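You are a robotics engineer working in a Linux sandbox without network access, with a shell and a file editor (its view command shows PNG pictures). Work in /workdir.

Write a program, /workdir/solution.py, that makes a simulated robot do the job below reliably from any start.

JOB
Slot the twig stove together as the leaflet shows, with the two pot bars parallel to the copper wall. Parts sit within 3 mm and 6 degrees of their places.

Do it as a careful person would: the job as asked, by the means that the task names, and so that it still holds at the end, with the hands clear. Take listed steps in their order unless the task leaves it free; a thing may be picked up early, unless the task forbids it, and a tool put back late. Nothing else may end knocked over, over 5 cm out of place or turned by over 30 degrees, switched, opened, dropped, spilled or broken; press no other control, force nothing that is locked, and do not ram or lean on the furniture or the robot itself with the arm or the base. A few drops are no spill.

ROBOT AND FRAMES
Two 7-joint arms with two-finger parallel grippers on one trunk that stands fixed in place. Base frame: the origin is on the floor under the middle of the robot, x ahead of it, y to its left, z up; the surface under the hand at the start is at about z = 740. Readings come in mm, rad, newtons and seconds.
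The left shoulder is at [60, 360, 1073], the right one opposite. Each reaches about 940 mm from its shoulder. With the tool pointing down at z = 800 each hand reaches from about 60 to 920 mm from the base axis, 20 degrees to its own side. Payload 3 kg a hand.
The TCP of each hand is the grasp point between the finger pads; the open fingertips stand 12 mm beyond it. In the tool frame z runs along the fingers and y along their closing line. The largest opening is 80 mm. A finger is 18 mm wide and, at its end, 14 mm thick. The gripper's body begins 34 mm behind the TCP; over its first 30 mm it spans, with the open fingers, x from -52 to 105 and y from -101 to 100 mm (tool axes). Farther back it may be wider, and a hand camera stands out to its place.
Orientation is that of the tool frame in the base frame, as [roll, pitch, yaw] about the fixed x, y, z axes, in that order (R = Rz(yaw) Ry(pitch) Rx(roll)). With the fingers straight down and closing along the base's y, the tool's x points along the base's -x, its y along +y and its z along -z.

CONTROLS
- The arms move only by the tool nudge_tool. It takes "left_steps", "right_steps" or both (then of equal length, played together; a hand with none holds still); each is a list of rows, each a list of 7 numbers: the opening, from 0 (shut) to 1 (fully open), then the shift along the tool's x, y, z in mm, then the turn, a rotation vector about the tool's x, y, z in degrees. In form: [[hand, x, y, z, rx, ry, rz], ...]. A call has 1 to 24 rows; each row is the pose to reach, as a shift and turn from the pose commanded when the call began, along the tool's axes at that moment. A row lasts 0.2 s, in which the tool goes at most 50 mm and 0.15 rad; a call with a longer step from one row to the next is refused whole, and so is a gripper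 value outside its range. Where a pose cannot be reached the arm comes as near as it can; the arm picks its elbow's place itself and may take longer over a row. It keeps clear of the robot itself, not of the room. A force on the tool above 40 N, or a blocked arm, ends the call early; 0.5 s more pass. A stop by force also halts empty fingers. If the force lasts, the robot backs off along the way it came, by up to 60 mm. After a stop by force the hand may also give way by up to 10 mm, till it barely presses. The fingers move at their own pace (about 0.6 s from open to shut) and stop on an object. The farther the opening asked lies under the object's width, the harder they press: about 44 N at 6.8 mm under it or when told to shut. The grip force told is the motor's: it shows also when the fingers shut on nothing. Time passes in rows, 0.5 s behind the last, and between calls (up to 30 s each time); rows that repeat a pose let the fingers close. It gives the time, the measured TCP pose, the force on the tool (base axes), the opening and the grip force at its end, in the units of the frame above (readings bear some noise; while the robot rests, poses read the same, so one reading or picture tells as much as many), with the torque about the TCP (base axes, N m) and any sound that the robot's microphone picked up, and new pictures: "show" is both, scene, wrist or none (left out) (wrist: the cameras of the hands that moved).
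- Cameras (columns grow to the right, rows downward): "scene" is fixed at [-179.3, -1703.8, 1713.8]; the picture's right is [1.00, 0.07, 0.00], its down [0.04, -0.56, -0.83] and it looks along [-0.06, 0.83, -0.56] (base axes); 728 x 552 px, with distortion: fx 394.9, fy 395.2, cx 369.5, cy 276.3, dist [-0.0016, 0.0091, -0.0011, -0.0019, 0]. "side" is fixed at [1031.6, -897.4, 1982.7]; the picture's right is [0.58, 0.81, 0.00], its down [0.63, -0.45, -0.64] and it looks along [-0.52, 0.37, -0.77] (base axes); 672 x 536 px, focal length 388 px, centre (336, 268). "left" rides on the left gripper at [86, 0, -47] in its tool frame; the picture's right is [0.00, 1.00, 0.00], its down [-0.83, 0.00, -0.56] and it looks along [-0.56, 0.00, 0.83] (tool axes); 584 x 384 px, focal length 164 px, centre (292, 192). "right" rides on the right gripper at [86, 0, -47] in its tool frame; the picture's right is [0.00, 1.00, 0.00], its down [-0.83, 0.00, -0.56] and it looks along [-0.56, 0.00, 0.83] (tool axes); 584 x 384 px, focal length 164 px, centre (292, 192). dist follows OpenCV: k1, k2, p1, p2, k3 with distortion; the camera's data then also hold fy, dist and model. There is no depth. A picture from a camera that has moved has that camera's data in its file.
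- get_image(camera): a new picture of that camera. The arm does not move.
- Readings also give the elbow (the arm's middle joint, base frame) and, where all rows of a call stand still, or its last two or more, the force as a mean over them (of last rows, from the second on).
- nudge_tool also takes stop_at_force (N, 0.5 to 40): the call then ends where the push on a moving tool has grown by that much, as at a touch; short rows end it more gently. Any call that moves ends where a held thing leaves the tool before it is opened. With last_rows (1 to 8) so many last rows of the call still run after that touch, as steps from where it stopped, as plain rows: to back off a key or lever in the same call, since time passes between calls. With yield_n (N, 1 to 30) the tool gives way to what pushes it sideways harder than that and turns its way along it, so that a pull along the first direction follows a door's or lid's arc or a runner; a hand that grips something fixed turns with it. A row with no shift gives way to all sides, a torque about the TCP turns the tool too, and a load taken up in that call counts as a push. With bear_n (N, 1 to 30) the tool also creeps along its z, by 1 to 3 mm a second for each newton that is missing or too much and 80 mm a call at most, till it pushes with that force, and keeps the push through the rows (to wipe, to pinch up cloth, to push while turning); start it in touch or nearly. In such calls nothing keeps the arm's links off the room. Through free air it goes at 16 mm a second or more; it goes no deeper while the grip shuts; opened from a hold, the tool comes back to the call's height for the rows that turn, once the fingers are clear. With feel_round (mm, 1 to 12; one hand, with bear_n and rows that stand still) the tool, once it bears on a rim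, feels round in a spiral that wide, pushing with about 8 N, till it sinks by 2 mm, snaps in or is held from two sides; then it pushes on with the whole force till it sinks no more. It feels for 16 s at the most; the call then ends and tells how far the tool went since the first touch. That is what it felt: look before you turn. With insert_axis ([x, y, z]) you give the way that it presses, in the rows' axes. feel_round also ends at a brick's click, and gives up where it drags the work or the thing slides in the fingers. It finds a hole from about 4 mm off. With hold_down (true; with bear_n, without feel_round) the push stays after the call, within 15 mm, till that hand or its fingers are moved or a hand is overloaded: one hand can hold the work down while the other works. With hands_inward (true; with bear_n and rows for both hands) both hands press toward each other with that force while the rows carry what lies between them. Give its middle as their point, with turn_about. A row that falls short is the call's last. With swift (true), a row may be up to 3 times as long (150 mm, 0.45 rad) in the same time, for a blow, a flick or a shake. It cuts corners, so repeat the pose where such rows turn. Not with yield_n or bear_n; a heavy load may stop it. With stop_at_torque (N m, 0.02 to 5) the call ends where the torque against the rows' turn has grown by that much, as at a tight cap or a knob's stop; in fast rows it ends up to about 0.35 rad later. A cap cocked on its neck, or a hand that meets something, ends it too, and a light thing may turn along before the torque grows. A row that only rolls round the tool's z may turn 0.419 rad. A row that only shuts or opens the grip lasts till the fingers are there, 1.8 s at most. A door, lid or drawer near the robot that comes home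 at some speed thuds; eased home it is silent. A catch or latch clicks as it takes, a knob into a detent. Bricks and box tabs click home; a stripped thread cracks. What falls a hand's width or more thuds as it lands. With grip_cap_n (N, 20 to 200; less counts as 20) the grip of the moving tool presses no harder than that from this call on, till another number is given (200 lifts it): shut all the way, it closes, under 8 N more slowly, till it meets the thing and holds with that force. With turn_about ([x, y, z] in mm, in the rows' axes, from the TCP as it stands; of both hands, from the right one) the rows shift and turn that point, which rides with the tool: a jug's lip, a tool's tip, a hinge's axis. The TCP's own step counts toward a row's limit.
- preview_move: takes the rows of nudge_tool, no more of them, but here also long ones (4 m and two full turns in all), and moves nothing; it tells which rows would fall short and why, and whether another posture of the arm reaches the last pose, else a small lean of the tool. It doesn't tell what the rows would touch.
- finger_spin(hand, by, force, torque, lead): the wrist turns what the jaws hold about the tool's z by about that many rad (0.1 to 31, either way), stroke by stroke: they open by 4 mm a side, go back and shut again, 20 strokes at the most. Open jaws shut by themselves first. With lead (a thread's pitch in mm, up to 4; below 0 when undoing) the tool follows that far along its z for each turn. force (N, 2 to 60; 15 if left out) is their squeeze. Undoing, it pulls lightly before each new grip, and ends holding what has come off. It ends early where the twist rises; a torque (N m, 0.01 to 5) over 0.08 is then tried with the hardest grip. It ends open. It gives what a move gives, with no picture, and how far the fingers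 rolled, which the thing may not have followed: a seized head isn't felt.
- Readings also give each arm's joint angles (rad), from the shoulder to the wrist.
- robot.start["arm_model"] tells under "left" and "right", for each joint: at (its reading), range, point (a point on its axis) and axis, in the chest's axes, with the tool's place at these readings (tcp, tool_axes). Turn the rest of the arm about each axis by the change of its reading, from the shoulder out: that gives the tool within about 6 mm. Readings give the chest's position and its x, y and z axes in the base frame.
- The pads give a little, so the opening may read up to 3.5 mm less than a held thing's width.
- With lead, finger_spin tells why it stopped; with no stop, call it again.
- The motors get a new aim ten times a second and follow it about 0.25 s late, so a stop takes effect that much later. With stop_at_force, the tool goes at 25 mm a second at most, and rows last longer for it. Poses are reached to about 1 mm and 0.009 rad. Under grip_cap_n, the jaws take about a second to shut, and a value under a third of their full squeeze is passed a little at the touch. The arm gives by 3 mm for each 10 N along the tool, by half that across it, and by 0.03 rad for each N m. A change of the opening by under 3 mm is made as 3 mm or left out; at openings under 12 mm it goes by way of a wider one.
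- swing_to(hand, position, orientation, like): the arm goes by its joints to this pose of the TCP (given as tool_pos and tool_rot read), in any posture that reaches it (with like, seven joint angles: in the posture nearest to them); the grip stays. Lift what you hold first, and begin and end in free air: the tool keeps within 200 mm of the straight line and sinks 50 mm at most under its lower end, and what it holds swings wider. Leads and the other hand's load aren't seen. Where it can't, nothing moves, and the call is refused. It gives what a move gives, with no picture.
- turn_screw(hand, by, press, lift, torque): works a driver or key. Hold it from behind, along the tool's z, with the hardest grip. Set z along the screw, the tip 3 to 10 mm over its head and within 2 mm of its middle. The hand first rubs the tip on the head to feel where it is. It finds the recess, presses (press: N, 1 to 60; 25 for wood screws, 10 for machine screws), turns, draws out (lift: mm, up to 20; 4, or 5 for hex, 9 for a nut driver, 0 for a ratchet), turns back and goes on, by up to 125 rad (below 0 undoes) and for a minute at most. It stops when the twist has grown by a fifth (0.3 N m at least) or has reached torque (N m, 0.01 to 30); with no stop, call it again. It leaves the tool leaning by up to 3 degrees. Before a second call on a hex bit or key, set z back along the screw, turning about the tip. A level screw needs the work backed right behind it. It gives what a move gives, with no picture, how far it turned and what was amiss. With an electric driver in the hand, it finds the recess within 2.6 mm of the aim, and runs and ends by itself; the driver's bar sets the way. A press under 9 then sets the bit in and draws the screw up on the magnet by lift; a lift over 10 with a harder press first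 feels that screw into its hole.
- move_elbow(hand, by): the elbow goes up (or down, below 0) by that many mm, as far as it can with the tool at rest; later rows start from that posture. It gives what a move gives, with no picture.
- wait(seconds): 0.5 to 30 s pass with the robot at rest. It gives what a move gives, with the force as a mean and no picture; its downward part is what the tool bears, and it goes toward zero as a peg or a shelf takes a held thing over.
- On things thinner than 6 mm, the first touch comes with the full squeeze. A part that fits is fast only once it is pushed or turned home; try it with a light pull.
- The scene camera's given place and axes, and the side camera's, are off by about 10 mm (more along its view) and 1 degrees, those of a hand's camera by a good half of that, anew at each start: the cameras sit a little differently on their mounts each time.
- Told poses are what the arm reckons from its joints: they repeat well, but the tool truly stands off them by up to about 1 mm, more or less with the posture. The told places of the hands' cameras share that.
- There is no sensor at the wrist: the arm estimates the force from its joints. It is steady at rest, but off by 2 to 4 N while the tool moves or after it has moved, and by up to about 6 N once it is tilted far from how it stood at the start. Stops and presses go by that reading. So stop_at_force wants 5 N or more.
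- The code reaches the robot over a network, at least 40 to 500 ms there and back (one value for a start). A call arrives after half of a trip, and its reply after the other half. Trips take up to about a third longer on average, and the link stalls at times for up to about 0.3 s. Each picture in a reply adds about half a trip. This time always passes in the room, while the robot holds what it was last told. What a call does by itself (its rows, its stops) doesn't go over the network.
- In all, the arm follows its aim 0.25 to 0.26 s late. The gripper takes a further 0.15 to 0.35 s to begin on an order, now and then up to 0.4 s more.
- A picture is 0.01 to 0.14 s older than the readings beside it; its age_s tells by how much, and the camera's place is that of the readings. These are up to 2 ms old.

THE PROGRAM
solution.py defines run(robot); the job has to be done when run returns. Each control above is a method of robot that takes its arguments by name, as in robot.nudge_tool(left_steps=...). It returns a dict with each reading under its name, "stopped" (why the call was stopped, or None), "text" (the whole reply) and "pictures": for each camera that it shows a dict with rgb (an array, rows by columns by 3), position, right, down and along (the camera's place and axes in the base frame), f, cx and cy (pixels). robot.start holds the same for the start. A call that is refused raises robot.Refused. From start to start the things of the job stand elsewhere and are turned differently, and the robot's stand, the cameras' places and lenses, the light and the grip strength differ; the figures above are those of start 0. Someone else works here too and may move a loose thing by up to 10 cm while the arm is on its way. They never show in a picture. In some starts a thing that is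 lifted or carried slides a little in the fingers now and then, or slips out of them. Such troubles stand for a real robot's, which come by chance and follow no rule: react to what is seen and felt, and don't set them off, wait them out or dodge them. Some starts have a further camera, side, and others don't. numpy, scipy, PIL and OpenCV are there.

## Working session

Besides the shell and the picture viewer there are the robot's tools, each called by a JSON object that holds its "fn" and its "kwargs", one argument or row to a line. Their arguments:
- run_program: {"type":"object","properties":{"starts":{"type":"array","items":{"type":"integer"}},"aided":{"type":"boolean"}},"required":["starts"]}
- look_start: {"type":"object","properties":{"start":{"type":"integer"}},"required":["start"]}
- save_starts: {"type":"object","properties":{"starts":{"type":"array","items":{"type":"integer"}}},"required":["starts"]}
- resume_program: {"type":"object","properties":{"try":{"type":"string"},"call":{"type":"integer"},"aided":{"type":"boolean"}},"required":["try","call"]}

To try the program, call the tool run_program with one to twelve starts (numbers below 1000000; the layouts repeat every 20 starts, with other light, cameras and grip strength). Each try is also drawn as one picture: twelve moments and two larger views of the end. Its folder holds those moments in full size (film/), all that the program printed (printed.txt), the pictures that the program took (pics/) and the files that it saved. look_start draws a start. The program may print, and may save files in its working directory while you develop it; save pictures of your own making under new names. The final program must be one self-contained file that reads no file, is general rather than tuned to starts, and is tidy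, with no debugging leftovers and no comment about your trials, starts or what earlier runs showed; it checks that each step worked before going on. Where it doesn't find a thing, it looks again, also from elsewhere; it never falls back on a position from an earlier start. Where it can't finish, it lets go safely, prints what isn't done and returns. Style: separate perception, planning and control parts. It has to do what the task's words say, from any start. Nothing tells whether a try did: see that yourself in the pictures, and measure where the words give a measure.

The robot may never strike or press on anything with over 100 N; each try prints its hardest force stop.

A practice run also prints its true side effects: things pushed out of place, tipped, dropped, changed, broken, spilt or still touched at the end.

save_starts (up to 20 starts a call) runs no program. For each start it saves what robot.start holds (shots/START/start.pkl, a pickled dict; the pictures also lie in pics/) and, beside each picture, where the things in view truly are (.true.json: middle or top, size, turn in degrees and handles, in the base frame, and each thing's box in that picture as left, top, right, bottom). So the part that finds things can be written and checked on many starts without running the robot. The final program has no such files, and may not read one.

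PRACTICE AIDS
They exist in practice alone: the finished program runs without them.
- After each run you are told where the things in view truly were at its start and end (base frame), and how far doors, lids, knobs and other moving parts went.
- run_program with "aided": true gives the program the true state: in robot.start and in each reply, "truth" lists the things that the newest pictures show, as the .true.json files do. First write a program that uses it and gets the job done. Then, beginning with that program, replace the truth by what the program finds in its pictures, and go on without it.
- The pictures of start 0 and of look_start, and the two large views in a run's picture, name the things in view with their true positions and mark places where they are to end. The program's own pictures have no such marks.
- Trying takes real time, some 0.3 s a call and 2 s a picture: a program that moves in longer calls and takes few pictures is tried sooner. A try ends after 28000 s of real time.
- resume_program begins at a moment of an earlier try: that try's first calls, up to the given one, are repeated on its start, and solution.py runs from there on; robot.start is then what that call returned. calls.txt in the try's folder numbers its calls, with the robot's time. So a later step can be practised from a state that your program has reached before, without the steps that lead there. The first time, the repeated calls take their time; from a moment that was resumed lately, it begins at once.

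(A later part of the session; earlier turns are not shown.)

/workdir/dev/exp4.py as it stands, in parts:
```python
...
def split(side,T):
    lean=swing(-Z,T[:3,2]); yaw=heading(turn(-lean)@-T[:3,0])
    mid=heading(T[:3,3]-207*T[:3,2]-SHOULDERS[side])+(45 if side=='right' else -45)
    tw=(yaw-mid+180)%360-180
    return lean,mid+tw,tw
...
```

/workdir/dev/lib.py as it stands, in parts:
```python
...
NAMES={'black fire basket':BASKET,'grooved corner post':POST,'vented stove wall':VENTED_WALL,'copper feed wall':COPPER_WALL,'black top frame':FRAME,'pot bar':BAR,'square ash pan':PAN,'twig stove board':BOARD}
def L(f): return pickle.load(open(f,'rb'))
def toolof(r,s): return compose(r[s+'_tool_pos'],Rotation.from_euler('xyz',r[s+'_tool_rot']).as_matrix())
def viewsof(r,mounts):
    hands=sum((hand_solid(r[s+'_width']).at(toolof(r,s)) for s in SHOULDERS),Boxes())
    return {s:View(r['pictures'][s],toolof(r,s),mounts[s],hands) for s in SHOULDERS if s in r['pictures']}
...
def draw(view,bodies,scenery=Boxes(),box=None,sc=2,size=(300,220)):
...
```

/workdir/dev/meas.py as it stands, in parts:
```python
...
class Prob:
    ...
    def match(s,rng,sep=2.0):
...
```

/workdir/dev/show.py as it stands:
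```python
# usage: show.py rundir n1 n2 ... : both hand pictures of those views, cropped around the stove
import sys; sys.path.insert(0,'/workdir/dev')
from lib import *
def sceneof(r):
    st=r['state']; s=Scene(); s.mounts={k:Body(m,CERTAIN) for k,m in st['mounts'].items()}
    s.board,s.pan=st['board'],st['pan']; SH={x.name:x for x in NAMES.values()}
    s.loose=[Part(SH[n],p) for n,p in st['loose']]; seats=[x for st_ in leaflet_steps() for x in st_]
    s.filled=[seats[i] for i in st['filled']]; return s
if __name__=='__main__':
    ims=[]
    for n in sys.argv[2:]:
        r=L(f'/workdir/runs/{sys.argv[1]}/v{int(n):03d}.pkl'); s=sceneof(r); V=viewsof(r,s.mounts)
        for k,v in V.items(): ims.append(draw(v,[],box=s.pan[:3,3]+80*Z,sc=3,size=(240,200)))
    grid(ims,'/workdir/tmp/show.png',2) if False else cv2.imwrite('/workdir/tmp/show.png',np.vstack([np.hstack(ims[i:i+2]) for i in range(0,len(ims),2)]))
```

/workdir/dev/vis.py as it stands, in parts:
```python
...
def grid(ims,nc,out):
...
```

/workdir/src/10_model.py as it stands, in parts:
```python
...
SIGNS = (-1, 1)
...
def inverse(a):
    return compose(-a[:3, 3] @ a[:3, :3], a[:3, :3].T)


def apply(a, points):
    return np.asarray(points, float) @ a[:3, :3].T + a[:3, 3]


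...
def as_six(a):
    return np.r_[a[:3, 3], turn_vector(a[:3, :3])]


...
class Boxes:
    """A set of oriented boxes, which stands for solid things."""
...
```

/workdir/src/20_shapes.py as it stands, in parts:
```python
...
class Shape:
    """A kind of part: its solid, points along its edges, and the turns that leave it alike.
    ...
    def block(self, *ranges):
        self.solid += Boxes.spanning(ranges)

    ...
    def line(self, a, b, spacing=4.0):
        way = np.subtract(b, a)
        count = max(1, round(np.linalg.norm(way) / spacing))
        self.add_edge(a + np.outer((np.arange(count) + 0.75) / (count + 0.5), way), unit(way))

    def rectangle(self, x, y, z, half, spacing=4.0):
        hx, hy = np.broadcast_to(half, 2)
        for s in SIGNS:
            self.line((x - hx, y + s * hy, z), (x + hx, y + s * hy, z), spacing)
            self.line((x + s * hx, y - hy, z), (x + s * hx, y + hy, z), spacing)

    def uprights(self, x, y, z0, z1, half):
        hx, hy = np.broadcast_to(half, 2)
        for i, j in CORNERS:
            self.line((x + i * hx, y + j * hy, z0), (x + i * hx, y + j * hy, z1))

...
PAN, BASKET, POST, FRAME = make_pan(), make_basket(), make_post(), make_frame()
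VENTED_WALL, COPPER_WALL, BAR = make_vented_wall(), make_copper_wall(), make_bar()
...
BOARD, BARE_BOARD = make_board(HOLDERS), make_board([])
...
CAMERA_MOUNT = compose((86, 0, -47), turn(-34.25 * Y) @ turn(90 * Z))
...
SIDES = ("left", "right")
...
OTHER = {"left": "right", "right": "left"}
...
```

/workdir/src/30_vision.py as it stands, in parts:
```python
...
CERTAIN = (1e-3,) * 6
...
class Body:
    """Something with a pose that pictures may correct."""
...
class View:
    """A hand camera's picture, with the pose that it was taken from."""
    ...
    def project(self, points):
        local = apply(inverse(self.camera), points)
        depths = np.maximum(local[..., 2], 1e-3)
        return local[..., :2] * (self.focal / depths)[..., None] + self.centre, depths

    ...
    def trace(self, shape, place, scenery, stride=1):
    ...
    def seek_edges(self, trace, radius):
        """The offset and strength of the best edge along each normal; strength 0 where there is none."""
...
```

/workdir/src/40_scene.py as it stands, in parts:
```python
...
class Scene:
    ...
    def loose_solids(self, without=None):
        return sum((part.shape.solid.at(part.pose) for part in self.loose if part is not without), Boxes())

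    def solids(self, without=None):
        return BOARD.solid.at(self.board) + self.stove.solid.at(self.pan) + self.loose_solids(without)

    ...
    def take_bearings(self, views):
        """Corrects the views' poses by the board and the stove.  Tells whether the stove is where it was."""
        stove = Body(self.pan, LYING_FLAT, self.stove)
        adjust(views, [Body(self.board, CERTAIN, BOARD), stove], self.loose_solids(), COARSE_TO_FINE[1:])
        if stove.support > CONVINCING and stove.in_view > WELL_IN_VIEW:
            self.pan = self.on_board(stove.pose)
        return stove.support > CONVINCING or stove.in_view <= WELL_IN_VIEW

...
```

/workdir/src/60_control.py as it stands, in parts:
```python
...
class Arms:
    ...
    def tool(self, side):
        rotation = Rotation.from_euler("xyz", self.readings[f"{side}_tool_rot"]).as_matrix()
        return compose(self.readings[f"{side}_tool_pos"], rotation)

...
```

```bash
cd /workdir; python - <<'E'
import re,glob,numpy as np
np.set_printoptions(precision=1,suppress=True)
for f in ['/workdir/runs/010_start26/log.txt']:
    c=np.zeros(3)
    for l in open(f):
        m=re.match(r'\s*([\d.]+)   mv (.) (\d+) (\S*) (\S*) \[(.*?)\] err \[(.*?)\] (\S+) w (\S+) F \[(.*?)\] j \[(.*?)\] ey (.*)',l)
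        if m and m[2]=='r' and float(m[1])<226:
            e=np.array(m[7].split(),float); c+=e
            if m[5]: c*=0
            if float(m[1])>136: print(m[1],m[3],m[4],m[5],e,c,m[10])
E
```

```text
138.5 24   [-0.4  1.  -0.7] [-1.   1.2 -1.2] 1.1, 1.3, 1.1
140.7 8   [ 1.  -0.7 -0.3] [ 0.   0.5 -1.5] -1.5, -0.2, 2.7
145.2 2   [ 0.1 -0.6  0.4] [ 0.1 -0.1 -1.1] -0.9, -0.4, 1.5
147.3 5 9.0  [-0.7  0.2 -0.2] [-0.7  0.1 -1.3] -1.3, -0.1, 0.1
149.1 3   [0. 0. 0.] [-0.7  0.1 -1.3] -1.2, 0.0, 0.1
150.4 2 20  [-0.1  0.2  0.2] [-0.8  0.3 -1.1] 0.7, -0.6, -1.9
155.3 21   [ 0.8 -0.1  0.1] [ 0.   0.1 -1. ] -1.5, -0.7, -1.3
157.0 2   [-0.2 -0.  -0.1] [-0.2  0.1 -1.1] 0.0, 0.6, -1.3
158.6 2   [-0.1  0.1  0.1] [-0.3  0.2 -1.1] -1.8, -1.8, -1.2
159.5 2   [ 0.1  0.1 -0.3] [-0.3  0.3 -1.4] -1.7, -1.6, -2.0
161.5 3 7.0 TOUCH [ 0.7 -0.   3.1] [0. 0. 0.] -1.0, -0.4, 0.5
163.1 3   [0. 0. 0.] [0. 0. 0.] -0.7, -0.2, 0.3
164.6 5   [-0.9 -0.2 -0.3] [-0.9 -0.2 -0.3] -0.7, -0.6, 1.0
166.3 3   [-0.1  0.   0.4] [-1.  -0.2  0.1] -1.3, -1.2, -0.5
169.9 12   [-0.2 -0.3 -0.2] [-1.2 -0.5 -0.1] 0.4, -1.2, 1.7
174.2 2   [0.5 0.2 0.4] [-0.7 -0.3  0.3] -1.3, -1.0, -0.3
176.4 5 9.0  [ 0.  -0.  -0.4] [-0.7 -0.3 -0. ] -0.7, 0.2, -0.5
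178.0 3   [ 0.  -0.1  0.2] [-0.7 -0.4  0.2] -1.0, 0.0, 0.7
179.3 2 20  [-0.2 -0.3 -0.7] [-0.9 -0.7 -0.5] -0.8, -0.1, -2.6
184.8 24   [-1.3 -0.1 -0.3] [-2.2 -0.7 -0.8] -1.2, -2.0, -1.8
186.3 5   [-0.3  0.8  0.5] [-2.5  0.  -0.4] -1.2, -1.9, -1.8
188.0 2   [-0.4 -0.1  0.3] [-2.9 -0.1 -0.1] -1.1, -1.9, -2.3
189.7 2   [ 0.2  0.  -0.3] [-2.7 -0.  -0.4] -1.0, -1.2, -0.7
190.7 2   [0.4 0.  0.6] [-2.3 -0.   0.1] -1.2, -2.2, -1.7
192.3 3 7.0 TOUCH [-0.3 -0.7 10.2] [-0. -0.  0.] -1.8, -1.8, 0.1
193.4 2 10.0 TOUCH [ 0.3  0.1 10.1] [0. 0. 0.] -1.9, -2.2, -0.1
194.6 2 13.0 TOUCH [0.3 0.1 9.9] [0. 0. 0.] -2.6, -1.7, 0.3
197.0 3 20  [-0.2 -0.7  0.2] [-0.2 -0.7  0.2] -0.1, -1.0, -2.0
198.7 2   [-0.1  0.2 -0.1] [-0.2 -0.4  0.2] -0.3, -2.2, -1.0
200.4 2   [-0.1 -0.5 -0.1] [-0.4 -0.9  0.1] -0.1, -1.2, -0.4
201.4 2   [ 0.3  0.2 -0.1] [-0.1 -0.7  0. ] -0.3, -0.9, 1.6
202.7 3 7.0 TOUCH [ 1.1 -0.2 19.9] [ 0. -0.  0.] -0.5, -1.6, -0.1
203.9 2 10.0 TOUCH [ 1.4  0.2 19.6] [0. 0. 0.] -0.5, -1.4, -1.0
205.1 2 13.0 TOUCH [ 1.1 -0.2 19.6] [ 0. -0.  0.] 1.1, -1.6, -0.2
206.4 2 20  [-1.3  0.4 -0.3] [-1.3  0.4 -0.3] -1.0, -1.9, -2.5
208.1 2   [0.2 0.5 0.2] [-1.1  0.9 -0.1] -0.8, -1.2, -1.5
209.8 2   [ 0.1 -0.5 -0.1] [-1.   0.4 -0.2] -1.2, -0.1, -2.7
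210.8 2   [ 0.2 -0.1  0.1] [-0.8  0.4 -0.1] -0.7, -1.3, -1.3
212.6 3 7.0 TOUCH [ 0.1 -0.2  5. ] [-0.  0.  0.] -1.5, -0.9, -0.8
213.4 1 10.0  [0.2 0.1 5. ] [0.2 0.1 5. ] -3.7, -4.2, 7.8
214.2 1 13.0  [0.1 0.1 4.9] [0.4 0.3 9.9] -4.3, -5.0, 15.6
216.8 3   [ 0.  -0.1  0. ] [0.4 0.2 9.9] -0.5, -1.5, -0.7
218.4 5   [ -0.9   0.3 -10.6] [-0.5  0.5 -0.7] -1.9, -1.3, -0.7
221.2 3   [ 0.  -0.2  0.7] [-0.5  0.3  0. ] -1.5, -0.2, -0.7
225.1 16   [0. 0. 0.] [-0.5  0.3  0. ] -0.6, -0.2, 0.5
```

```bash
cd /workdir; grep -v -e fit -e views runs/009_start6/log.txt | grep -A14 -m1 SETBACK | sed -e 's/  */ /g' | cut -c1-160; grep -rh -i -e 'short' -e 'reach' runs/00[2-8]*/printed.txt | sort | uniq -c | sort -rn | head -8 | cut -c1-400
```

```text
 248.9 SETBACK in follow the left arm fell short of its aim
 250.1 mv l 3 [ 541.6 -152.3 898.3] err [0.1 0.2 0. ] 0.2 w 80.0 F [1.4, 2.6, -0.3] j [ 1.1 0.69 -0.36 1.56 0.3 0.94 0.59] ey 140
 251.4 mv r 3 [ 520.9 -300.8 1020.1] err [0. 0. 0.] 0.0 w 79.3 F [-0.8, -2.3, 1.9] j [ 0.69 -0.21 -0.55 2.41 -0.14 0.92 0.23] ey -392
 251.4 PLAN corner post ('left', 0, array([ 533.86, -165.17, 748.88, 0.01, -0.03, 0.06]))
 254.7 elbow right -0.548 -0.548
 256.8 mv r 6 [ 520.1 -300.7 1020.2] err [ 0.1 -0.7 0.2] 0.4 w 79.3 F [-0.7, -3.0, 3.0] j [ 0.69 -0.22 -0.55 2.42 -0.14 0.92 0.24] ey -392
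 258.0 elbow left -0.358 -0.175
 259.3 mv l 6 [ 541.3 -152.5 898.5] err [ 7.48 12.68 16.62] 3.4 w 80.0 F [1.7, 2.7, -1.1] j [ 0.96 0.67 -0.17 1.56 0.16 0.92 0.67] ey 156
 259.3 SETBACK in follow the left arm fell short of its aim
 260.5 mv l 3 [ 541.3 -152.5 898.5] err [0. 0. 0.] 0.0 w 80.0 F [1.6, 2.7, -1.1] j [ 0.96 0.67 -0.17 1.56 0.16 0.92 0.67] ey 156
 261.8 mv r 3 [ 519.9 -300.6 1020.2] err [0. 0. 0.] 0.0 w 79.4 F [-0.9, -3.3, 1.7] j [ 0.69 -0.22 -0.55 2.42 -0.14 0.92 0.24] ey -393
 261.8 PLAN corner post ('left', 0, array([ 533.86, -165.17, 748.88, 0.01, -0.03, 0.06]))
 265.1 elbow right -0.546 -0.546
 266.9 mv r 6 [ 520.3 -300. 1020.5] err [0.3 0. 0.5] 0.5 w 79.2 F [-1.0, -3.7, 2.1] j [ 0.69 -0.22 -0.55 2.42 -0.14 0.91 0.24] ey -394
 268.2 mv l 6 [ 541. -151.8 899.2] err [ 7.18 13.38 17.32] 3.3 w 80.0 F [1.8, 3.7, -1.8] j [ 0.96 0.67 -0.17 1.56 0.16 0.92 0.67] ey 157
      1 1.345017671585083 {'stopped': None, 'text': 'every row is in reach', 'every row is in reach': '', 'pictures': {}}
      1 0.73854660987854 {'stopped': None, 'text': 'right hand would fall short: row 5, 6 (row 5: the arm would meet the other arm; short by 9.0 mm and 0.0 rad; no clear posture reaches the last pose from here; it does with the tool turned by [0.192, 0.192, 0.0] rad about the base axes)', 'right hand would fall short': 'row 5, 6 (row 5: the arm would meet the other arm; short by 9.0 mm and 0.0 rad
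      1 0.5087018013000488 {'stopped': None, 'text': 'left hand would fall short: row 6 (row 6: the arm is stretched; short by 24.0 mm and 0.0 rad; no clear posture reaches the last pose from here)', 'left hand would fall short': 'row 6 (row 6: the arm is stretched; short by 24.0 mm and 0.0 rad; no clear posture reaches the last pose from here)', 'pictures': {}}
```

```bash
cd /workdir; cat > dev/t_held.py <<'E'
import sys; sys.path.insert(0,'/workdir/dev')
from show import *
MID={POST:56,BASKET:17,VENTED_WALL:40.8,COPPER_WALL:40.8,FRAME:9.3,BAR:11.8}
INV={v:k for k,v in NAMES.items()}
def cases(pat):
    for d in sorted(glob.glob(f'/workdir/runs/{pat}')):
        for f in sorted(glob.glob(d+'/v*.pkl')):
            r=L(f)
            if r['state']['carried']: yield f,r
def true_of(r,shape,near):
    T=[t for s in r['truths'].values() for t in (s or []) if t['name']==INV[shape]]
    return min(T,key=lambda t:np.linalg.norm(t['centre']-near)) if T else None
if __name__=='__main__':
  n=0;prev=None
  for f,r in cases(sys.argv[1]):
    side,i,grip=r['state']['carried']; s=sceneof(r); part=s.loose[i]; tool=toolof(r,side)
    nom=apply(tool@inverse(grip),[0,0,MID[part.shape]]); t=true_of(r,part.shape,nom)
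    first=np.allclose(r['state']['in_hand'],inverse(grip)); n+=first
    d=t['centre']-nom
    if np.linalg.norm(d-(0 if first else prev))>2: print(f[18:],'FIRST' if first else '     ',part.shape.name,d,'tilt',t['tilt'],'tooltilt',round(np.degrees(np.arccos(-tool[2,2]))))
    prev=d
  print(n,'carries')
E
OMP_NUM_THREADS=1 python dev/t_held.py '010_*'
```

```text
start22/v019.pkl FIRST corner post [-1.13 -0.55  1.8 ] tilt 0 tooltilt 0
start22/v027.pkl FIRST vented wall [ 0.01 -0.51  2.2 ] tilt 1 tooltilt 30
start22/v031.pkl FIRST vented wall [ -0.44   0.01 -12.1 ] tilt 2 tooltilt 20
start26/v015.pkl FIRST corner post [  0.21  -0.18 -12.8 ] tilt 0 tooltilt 10
start26/v055.pkl FIRST pot bar [ 0.18 -0.27 -3.5 ] tilt 1 tooltilt 0
start27/v031.pkl FIRST vented wall [ 2.33  0.67 -0.9 ] tilt 2 tooltilt 10
start27/v051.pkl FIRST pot bar [0.18 1.1  1.9 ] tilt 1 tooltilt 0
start29/v038.pkl FIRST vented wall [-2.13 -0.27  1.6 ] tilt 1 tooltilt 0
start34/v054.pkl FIRST pot bar [0.15 1.6  2.4 ] tilt 1 tooltilt 0
start35/v007.pkl FIRST fire basket [ -5.1    1.19 -16.3 ] tilt 4 tooltilt 30
start35/v008.pkl       fire basket [ -8.16   0.21 -15.69] tilt 13 tooltilt 39
start35/v009.pkl       fire basket [ -3.66   0.8  -16.32] tilt 1 tooltilt 25
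105 carries
```

```bash
cd /workdir; grep -c search runs/010_*/log.txt | tr '\n' ' '; for a in "23 106.7" "26 186.3" "34 190.4" "39 122.5" "30 69.8"; do set -- $a; grep "^ *$2 " runs/010_start$1/log.txt | grep -v mv | sed -e 's/  */ /g' | cut -c1-150; done
```

```text
runs/010_start22/log.txt:6 runs/010_start23/log.txt:5 runs/010_start24/log.txt:6 runs/010_start25/log.txt:6 runs/010_start26/log.txt:5 runs/010_start27/log.txt:5 runs/010_start28/log.txt:6 runs/010_start29/log.txt:5 runs/010_start30/log.txt:6 runs/010_start34/log.txt:5 runs/010_start35/log.txt:6 runs/010_start39/log.txt:5  106.7 views 12
 106.7 fit board 0.86/247 | stove 0.87/186 [ 0.1 0.07 -0.04 0.02 0.07 0.03] tools 0.7/0.12 0.6/0.16
 106.7 fit corner post 0.62/121 [-0.53 -0.01 0.82 0.03 0.12 -0.13]
 106.7 fit corner post 0.73/104 [-0.6 0.03 0.53 -0.11 1.84 0.31]
 106.7 INHAND corner post [-8.46 -0.15 -6.01 -0.05 -0.25 -0.39] w 15.9
 186.3 views 23
 186.3 fit board 0.88/451 | stove 0.90/473 [-0.48 0.43 -0.12 0.03 0.08 -0.1 ] tools 0.9/0.20 0.3/0.06
 186.3 fit corner post 0.74/131 [-0.12 -0.31 1.44 0.1 -1.72 -0. ]
 186.3 fit corner post 0.72/131 [-0.89 -0.3 -2.73 0.09 1.97 0.09]
 186.3 INHAND corner post [ 2.96 -0.46 -0.9 -0.1 -1.72 -0.01] w 15.8
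 190.4 views 24
 190.4 fit board 0.84/402 | stove 0.83/414 [ 0.21 0.07 -0.09 0.01 0.05 -0.01] tools 0.4/0.12 0.3/0.09
 190.4 fit corner post 0.75/147 [-0.76 0.09 -0.66 0.06 2.89 0.13]
 190.4 fit corner post 0.75/147 [-0.76 0.09 -0.66 0.06 2.89 0.13]
 190.4 INHAND corner post [-5.5 -0.37 1.29 -0.09 3.68 -0.38] w 15.9
 122.5 views 16
 122.5 fit board 0.87/333 | stove 0.87/274 [-0.02 0.03 0.03 0.06 -0.01 0.02] tools 0.1/0.05 0.3/0.09
 122.5 fit corner post 0.57/117 [-5.32 0.02 -0.67 0.03 6.28 -0.01]
 122.5 fit corner post 0.58/149 [ 1.31 0. 0.55 0.05 -2.02 -0.01]
 122.5 INHAND corner post [-5.47 0.1 2.63 -0.06 6.98 -0.08] w 16.0
 69.8 views 7
 69.8 fit board 0.92/144 | stove 0.88/193 [-0.13 -1.62 -0.33 0.03 -0.02 -0.12] tools 1.1/0.14 0.8/0.04
 69.8 fit fire basket 0.75/79 [ 0.14 1.51 0.87 -0.23 2.7 0. ]
 69.8 fit fire basket 0.74/80 [ 0.31 1.52 -0.63 -0.33 -1.25 0. ]
 69.8 INHAND fire basket [-1.27 1.61 -0.85 0.23 2.7 -0. ] w 71.8
```

```bash
cd /workdir; cat > tmp/a.py <<'E'
import sys; sys.path.insert(0,'/workdir/dev')
from show import *
ims=[]
for run,n in (('010_start23',12),('010_start26',23),('010_start34',24),('010_start39',16)):
    r=L(f'/workdir/runs/{run}/v{n:03d}.pkl'); s=sceneof(r); V=viewsof(r,s.mounts); views=list(V.values())
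    side,i,grip=r['state']['carried']; part=s.loose[i]
    s.take_bearings(views); tool=V[side].tool.pose
    b=Body(tool@inverse(grip),CERTAIN,part.shape)
    for k in (OTHER[side],side): ims.append(draw(V[k],[b],s.solids(part),box=apply(b.pose,[0,0,60]),sc=3,size=(110,160)))
grid(ims,4,'/workdir/tmp/show.png')
E
python tmp/a.py
```

```text
(no output)
```

View /workdir/tmp/show.png

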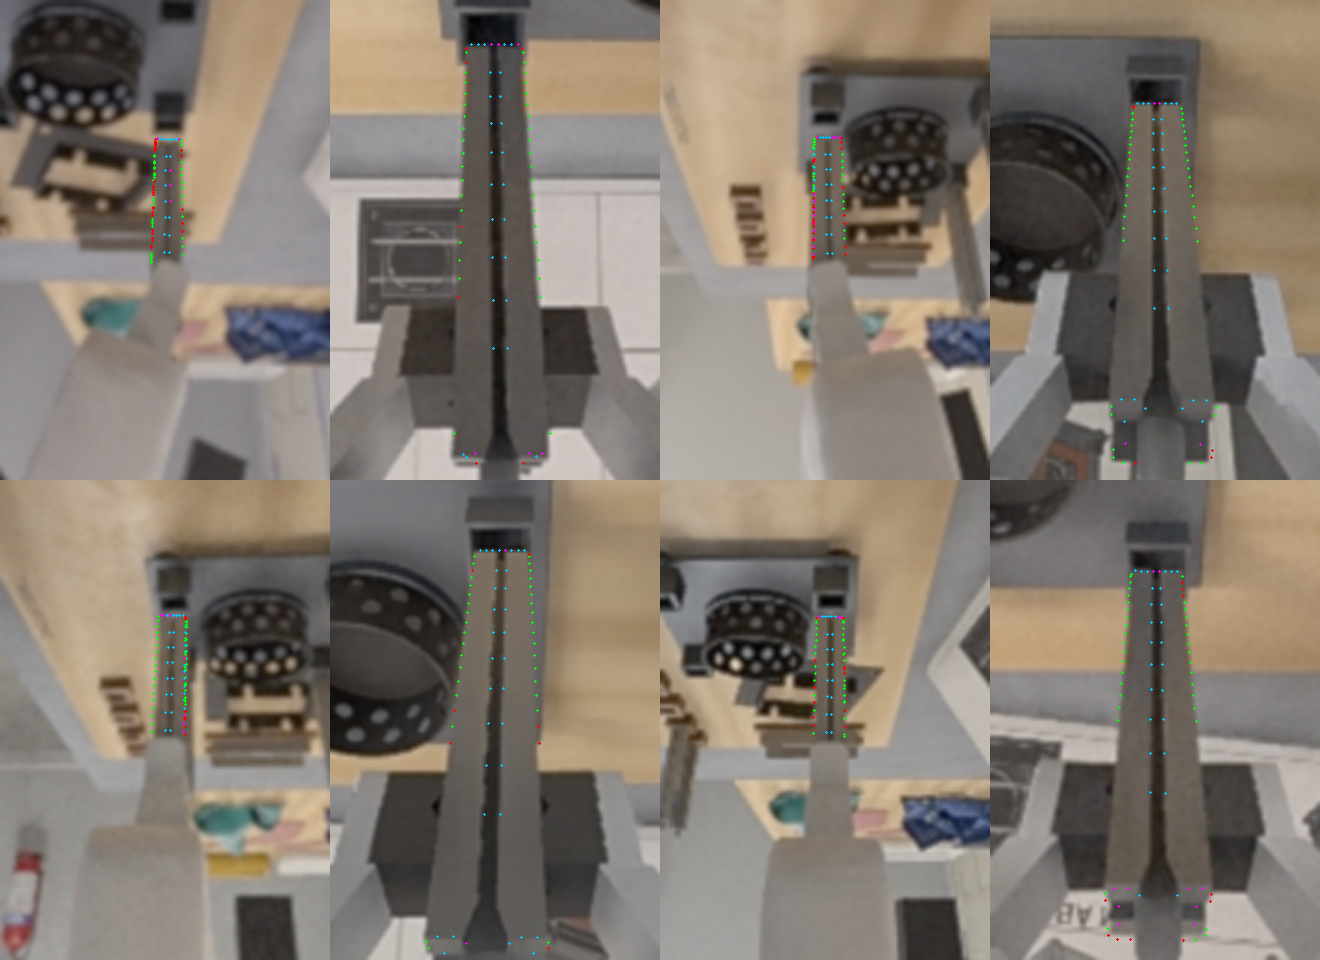

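```bash
cd /workdir; grep -e SURVEY -e 'fit board' runs/010_start30/log.txt | sed -e 's/  */ /g' | cut -c1-330 | sed -n 3,9p; cat > tmp/a.py <<'E'
import sys; sys.path.insert(0,'/workdir/dev')
from show import *
ims=[]
for run,n in (('010_start30',7),):
    r=L(f'/workdir/runs/{run}/v{n:03d}.pkl'); s=sceneof(r); V=viewsof(r,s.mounts); views=list(V.values())
    side,i,grip=r['state']['carried']; part=s.loose[i]; print(as_six(s.pan),as_six(part.pose))
    s.pan[:2,3]=704,30
    tool=V[side].tool.pose
    b=Body(tool@inverse(grip),CERTAIN,part.shape)
    for k in (OTHER[side],side): ims.append(draw(V[k],[b,Body(s.pan,CERTAIN,PAN),Body(s.board,CERTAIN,BOARD)],s.loose_solids(part),box=apply(b.pose,[0,0,10]),sc=2.5,size=(290,280)))
grid(ims,2,'/workdir/tmp/show.png')
E
python tmp/a.py
```

```text
 21.1 fit board 0.81/2685 [-7.58 -3.13 0.1 0.03 -0.02 1.88] | ash pan 0.92/1126 [-3.19 -0.35 -0.05 0.13 -0.15 0.78] | top frame 0.96/1478 [-0.75 0.1 -0.32 0.11 0.02 0.8 ] | fire basket 0.89/497 [ -1.37 0.23 -0.84 0.81 2.41 -10.2 ] tools 1.5/0.17 0.6/0.11 0.5/0.03 0.1/0.13 1.2/0.08 0.4/0.06 1.5/0.22 0.2/0.12 0.3/0.04 0.5/0.12
 21.1 SURVEY [679.46 29.9 749.1 0.03 -0.02 -0.12] [704.46 29.71 749.1 0. 0. 0.04] [ 1.67 3.13 14.27 -0.23 -0.19 -0.38] [-2.21 -3.29 11.65 0.1 -0.32 0.25]
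 53.2 fit board 0.86/333 | stove 0.87/155 [ 0.34 -1.17 -0.29 0.03 -0.03 -0.14] tools 1.2/0.08 0.8/0.07
 69.8 fit board 0.92/144 | stove 0.88/193 [-0.13 -1.62 -0.33 0.03 -0.02 -0.12] tools 1.1/0.14 0.8/0.04
 72.9 fit board 0.91/142 | stove 0.88/195 [-0.06 -0.31 -0.26 0.03 0. 0.06] tools 0.9/0.17 0.8/0.03
 78.6 fit board 0.91/135 | stove 0.86/190 [-0.18 -0.38 -0.21 0. 0.01 0.03] tools 0.7/0.15 0.8/0.05
 81.7 fit board 0.91/147 | stove 0.90/193 [ 0.36 0.2 -0.26 0.04 -0. -0.07] tools 1.3/0.18 0.8/0.04
[704.8   28.55 749.1    0.     0.    -0.1 ] [704.3   29.09 780.    -0.03   0.    -0.32]
```

View /workdir/tmp/show.png

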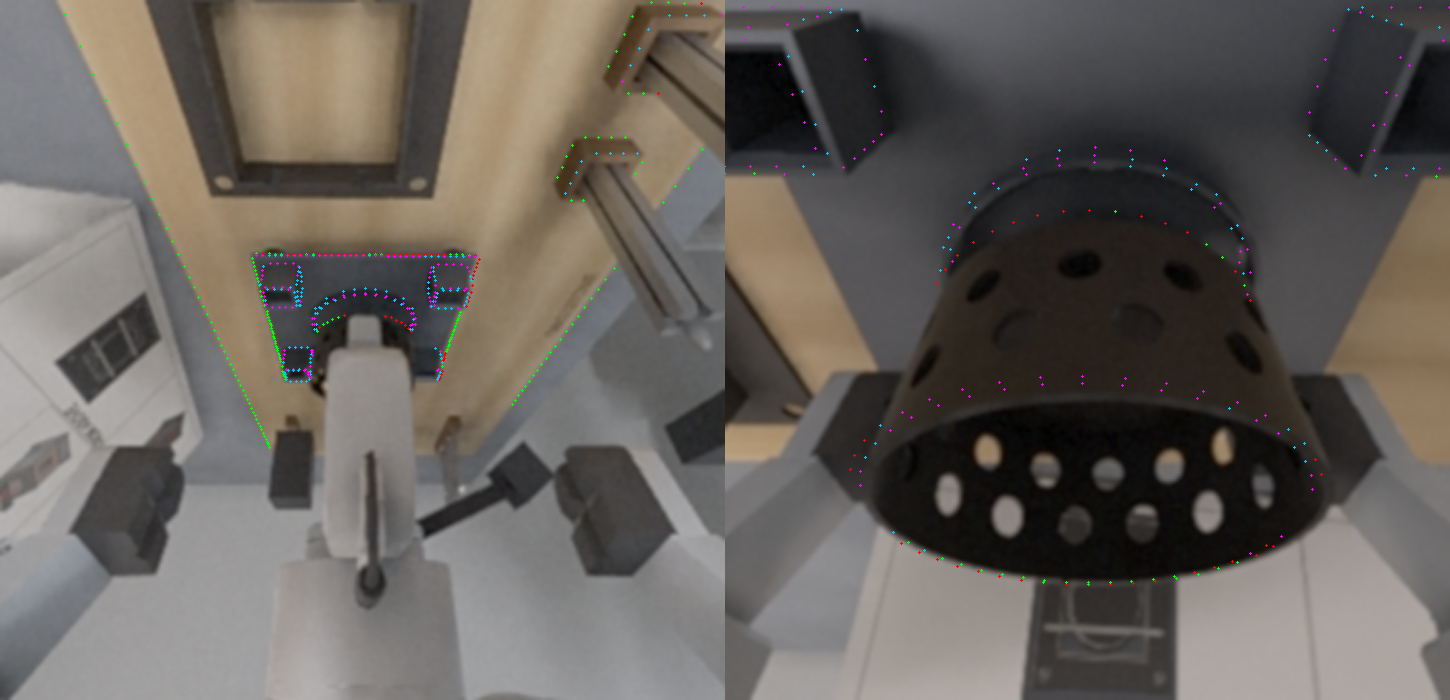

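```bash
cd /workdir; cat > tmp/a.py <<'E'
import sys; sys.path.insert(0,'/workdir/dev')
from show import *
ims=[]
def pads(w,x=9,t=14,z0=-9,z1=11):
    sh=Shape('pads')
    for s in SIGNS:
        y=s*(w+t)/2; sh.block(-x,x,y-t/2,y+t/2,z0,z1); sh.uprights(0,y,z0,z1,(x,t/2))
        for z in (z0,z1): sh.rectangle(0,y,z,(x,t/2),2)
    return sh
for run,n,side in (('010_start24',2,'left'),('010_start27',3,'right'),('010_start35',4,'right')):
    r=L(f'/workdir/runs/{run}/v{n:03d}.pkl'); s=sceneof(L(f'/workdir/runs/{run}/v007.pkl')); V=viewsof(r,s.mounts); v=V[side]; v.hands=Boxes()
    b=Body(v.tool.pose,CERTAIN,pads(r[side+'_width']))
    for y in (-50,50): ims.append(draw(v,[b],box=apply(b.pose,[0,y,-5]),sc=7,size=(66,76)))
grid(ims[::2]+ims[1::2],3,'/workdir/tmp/show.png')
E
python tmp/a.py
```

```text
(no output)
```

View /workdir/tmp/show.png

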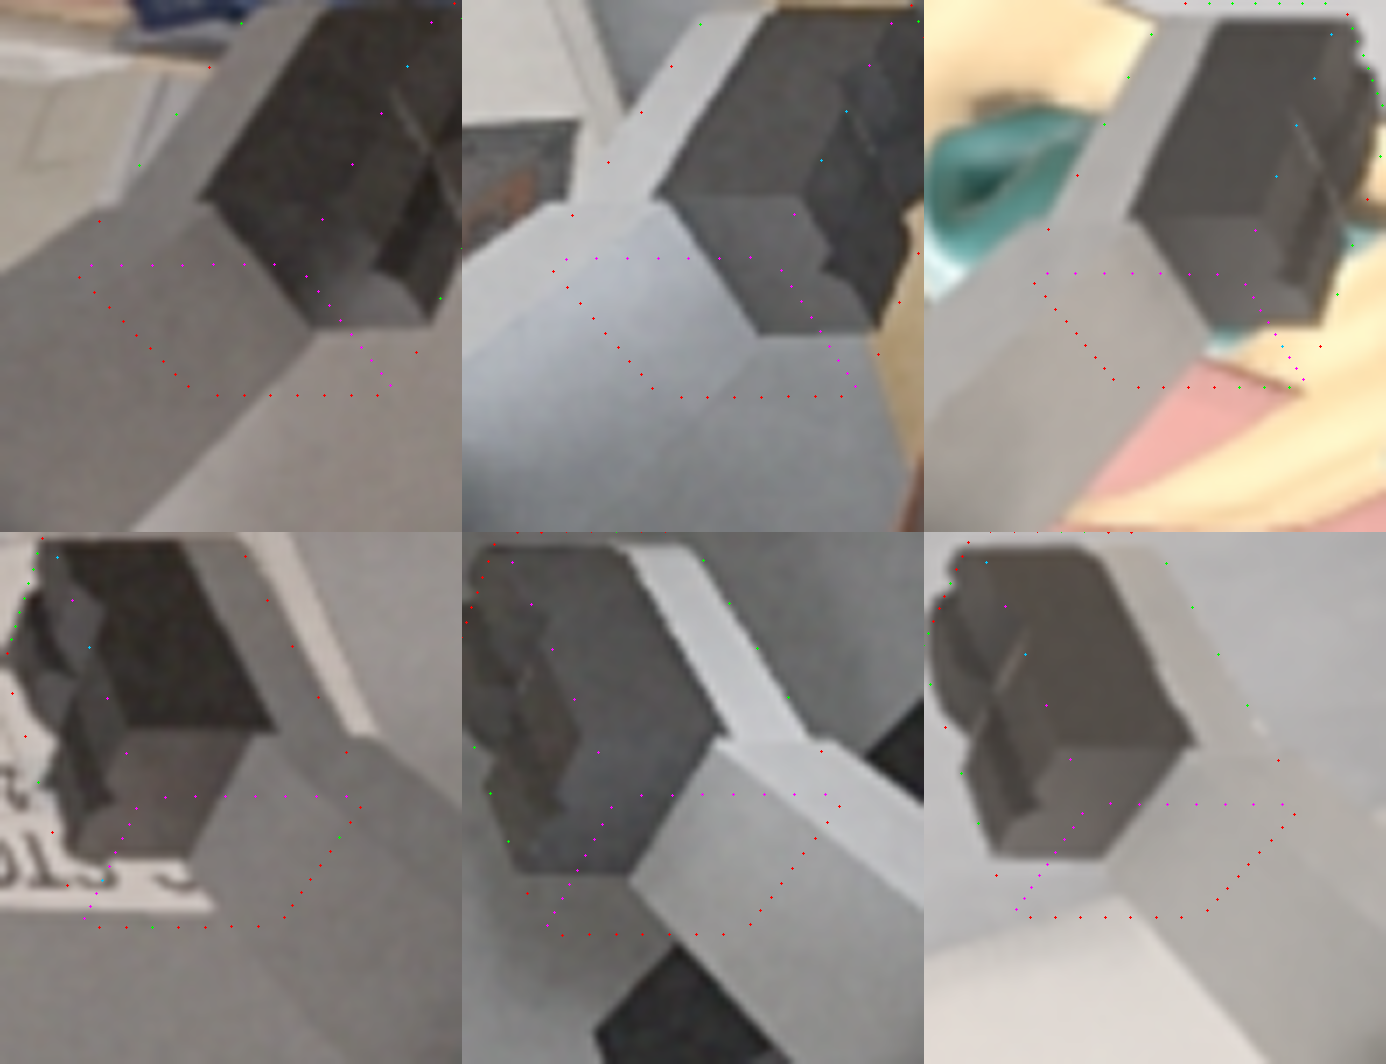

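```bash
cd /workdir; cat > tmp/a.py <<'E'
import sys; sys.path.insert(0,'/workdir/dev')
from show import *
def edges(w,P):
    out={}
    for s in SIGNS:
        y=w/2
        out['A',s]=((9,s*(y+P['A']),-2.5),(9,s*(y+P['A2']),8.5))
        out['B',s]=((7,s*(y+P['B']),-4.5),(-7,s*(y+P['B2']),-4.5))
        out['C',s]=((9,s*(y+1.5),P['C']),(9,s*(y+8.5),P['C']))
        out['D',s]=((-9,s*(y+0),P['D']),(-9,s*(y+7),P['D']))
    return out
P=dict(A=9.7,A2=9.7,B=8.5,B2=8.5,C=10.2,D=-3.7)
rows=[]
for d in sorted(glob.glob('/workdir/runs/009*')+glob.glob('/workdir/runs/010*')):
    s=sceneof(L(d+'/v006.pkl'))
    for side in SIDES:
        acc={}
        for n in range(1,6):
            r=L(d+f'/v{n:03d}.pkl'); v=View(r['pictures'][side],toolof(r,side),s.mounts[side],Boxes())
            for k,(a,b) in edges(r[side+'_width'],P).items():
                sh=Shape('e'); sh.line(a,b,1); t=v.trace(sh,v.tool.pose,Boxes()); o,st=v.seek_edges(t,4)
                way=Y*k[1] if k[0] in 'AB' else Z
                g=np.sum((v.project(apply(v.tool.pose,t.points+way))[0]-t.pixels)*t.normals,1)
                acc.setdefault(k,[]).append(np.where(st>0,o/g,np.nan))
        m={k:np.nanmedian(v,0) for k,v in acc.items()}
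        row=[np.nanmean(m[k]) for k in sorted(m)]; rows.append(m); print(d[14:],side[0],np.array(row),as_six(inverse(CAMERA_MOUNT)@s.mounts[side].pose)[:3])
for k in sorted(m): print(k,np.nanmedian([r[k] for r in rows],0))
E
OMP_NUM_THREADS=1 python tmp/a.py 2>/dev/null
```

```text
009_start10 l [-1.55 -0.24 -0.47  0.63 -0.37 -0.42 -1.14 -0.81] [  3.11  -6.23 -12.26]
009_start10 r [-0.28 -0.99  0.54  0.02 -0.51 -0.43 -0.73 -0.96] [ 1.22  1.71 -9.12]
009_start13 l [-0.9  -0.33 -0.04  0.57 -0.52 -0.52 -1.16 -1.03] [-2.73  7.04 -5.1 ]
009_start13 r [-0.58 -0.76  0.86  0.88 -0.83 -0.67 -1.   -1.48] [-1.91  1.49  0.6 ]
009_start6 l [-0.29 -0.66 -0.6   0.27  1.16 -0.25  0.81  0.67] [0. 0. 0.]
009_start6 r [-1.44 -0.53  1.74 -0.11 -0.81  0.54 -0.87 -0.02] [0. 0. 0.]
009_start7 l [-1.28 -0.39  2.06  1.12 -1.36 -1.49  0.27  0.19] [ 1.22  1.45 10.61]
009_start7 r [-0.42 -0.52  1.17  1.06 -0.38 -0.36 -1.34 -1.49] [1.72 1.88 8.21]
010_start22 l [-0.69 -0.74  0.49  0.63 -0.58 -0.7  -1.38 -1.31] [-2.09 -0.43 -4.21]
010_start22 r [-0.   -1.02  1.5   0.47 -0.48 -0.5  -1.29 -1.51] [ 3.35 -1.6   0.4 ]
010_start23 l [-0.99 -0.23  0.4   0.86 -0.14 -0.28 -1.11 -0.92] [ 4.44 -9.05 -2.91]
010_start23 r [-0.04 -0.81  1.43  1.01 -1.2  -1.29 -1.84 -2.02] [-3.02  4.64 -7.7 ]
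010_start24 l [-0.94  0.17  0.25  0.88 -0.09 -0.   -1.07 -0.98] [8.87 2.32 4.07]
010_start24 r [-0.68 -0.9  -0.13 -0.45 -0.39 -0.13 -0.62 -0.45] [  0.75   1.27 -11.73]
010_start25 l [-1.22 -0.26  0.27  1.23 -0.79 -0.79 -1.56 -1.49] [ 0.74 -1.57 -1.31]
010_start25 r [-0.54 -0.57  0.43  0.7  -0.51 -0.38 -1.27 -1.2 ] [-5.23 -1.17 -4.83]
010_start26 l [-1.18 -0.27  0.18  0.94 -0.4  -0.42 -1.3  -1.06] [-1.98 -1.82  1.29]
010_start26 r [-0.11 -0.87  0.67  0.12  0.    0.   -1.17 -1.04] [-2.3  -4.6  -3.06]
010_start27 l [-1.03 -0.04  0.32  0.97 -1.05 -0.86 -1.63 -1.59] [  5.09   5.21 -13.89]
010_start27 r [ 0.1  -0.8   1.17  0.32 -0.35 -0.48 -1.2  -1.34] [2.67 6.09 4.7 ]
010_start28 l [-0.37 -0.65  0.84  0.47 -0.41 -0.63 -1.34 -1.28] [ 3.6   0.79 -4.23]
010_start28 r [-0.33 -0.86  1.73  0.99 -0.51 -0.54 -1.5  -1.61] [ 4.21 -1.98  8.02]
010_start29 l [-0.97 -0.81  0.11  0.68 -0.6  -0.92 -1.29 -1.44] [-3.62  2.55 -3.33]
010_start29 r [-0.28 -0.71  0.67  0.39 -0.53 -0.65 -1.08 -1.37] [ 2.21  4.28 -7.13]
010_start30 l [ 2.04  0.63 -0.82  2.17 -0.62 -0.61 -0.92 -1.13] [ 1.67  3.13 14.27]
010_start30 r [ 0.06 -0.92  1.24  0.52  0.13  0.02 -0.89 -1.15] [-2.21 -3.29 11.65]
010_start34 l [-1.25 -0.4   0.74  1.19 -0.96 -1.04 -1.56 -1.41] [4.03 5.03 8.32]
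010_start34 r [-0.08 -0.69  1.32  0.51 -0.33 -0.13 -1.21 -1.21] [3.25 0.85 7.49]
010_start35 l [-1.05 -0.06  1.06  1.62 -0.33 -0.31 -0.81 -1.09] [ 4.97 -6.26  6.37]
010_start35 r [-0.26 -0.64  1.19  1.05 -0.42 -0.42 -1.4  -0.95] [-2.2  -5.11 -0.02]
010_start39 l [-0.89 -0.9   1.12  1.03 -0.58 -0.78 -0.76 -1.69] [ 2.26 -4.69  4.41]
010_start39 r [-0.65 -0.56  1.03  1.35 -1.37 -1.38 -1.96 -1.9 ] [-1.26  7.61 -1.45]
('A', -1) [-0.51 -0.6  -0.59 -0.57 -0.64 -0.65 -0.67 -0.67 -0.68 -0.73 -0.62]
('A', 1) [-0.56 -0.6  -0.61 -0.61 -0.59 -0.59 -0.61 -0.59 -0.61 -0.69 -0.69]
('B', -1) [0.67 0.67 0.65 0.64 0.68 0.7  0.76 0.72 0.66 0.67 0.66 0.69 0.72 0.77]
('B', 1) [0.86 0.87 0.84 0.83 0.75 0.84 0.86 0.87 0.85 0.79 0.77 0.77 0.76 0.86]
('C', -1) [-0.53 -0.51 -0.5  -0.49 -0.48 -0.46 -0.47]
('C', 1) [-0.54 -0.53 -0.49 -0.47 -0.49 -0.47 -0.53]
('D', -1) [-1.07 -1.21 -1.23 -1.25 -1.35 -1.35 -1.38]
('D', 1) [-1.08 -1.28 -1.34 -1.21 -1.34 -1.35 -1.48]
```

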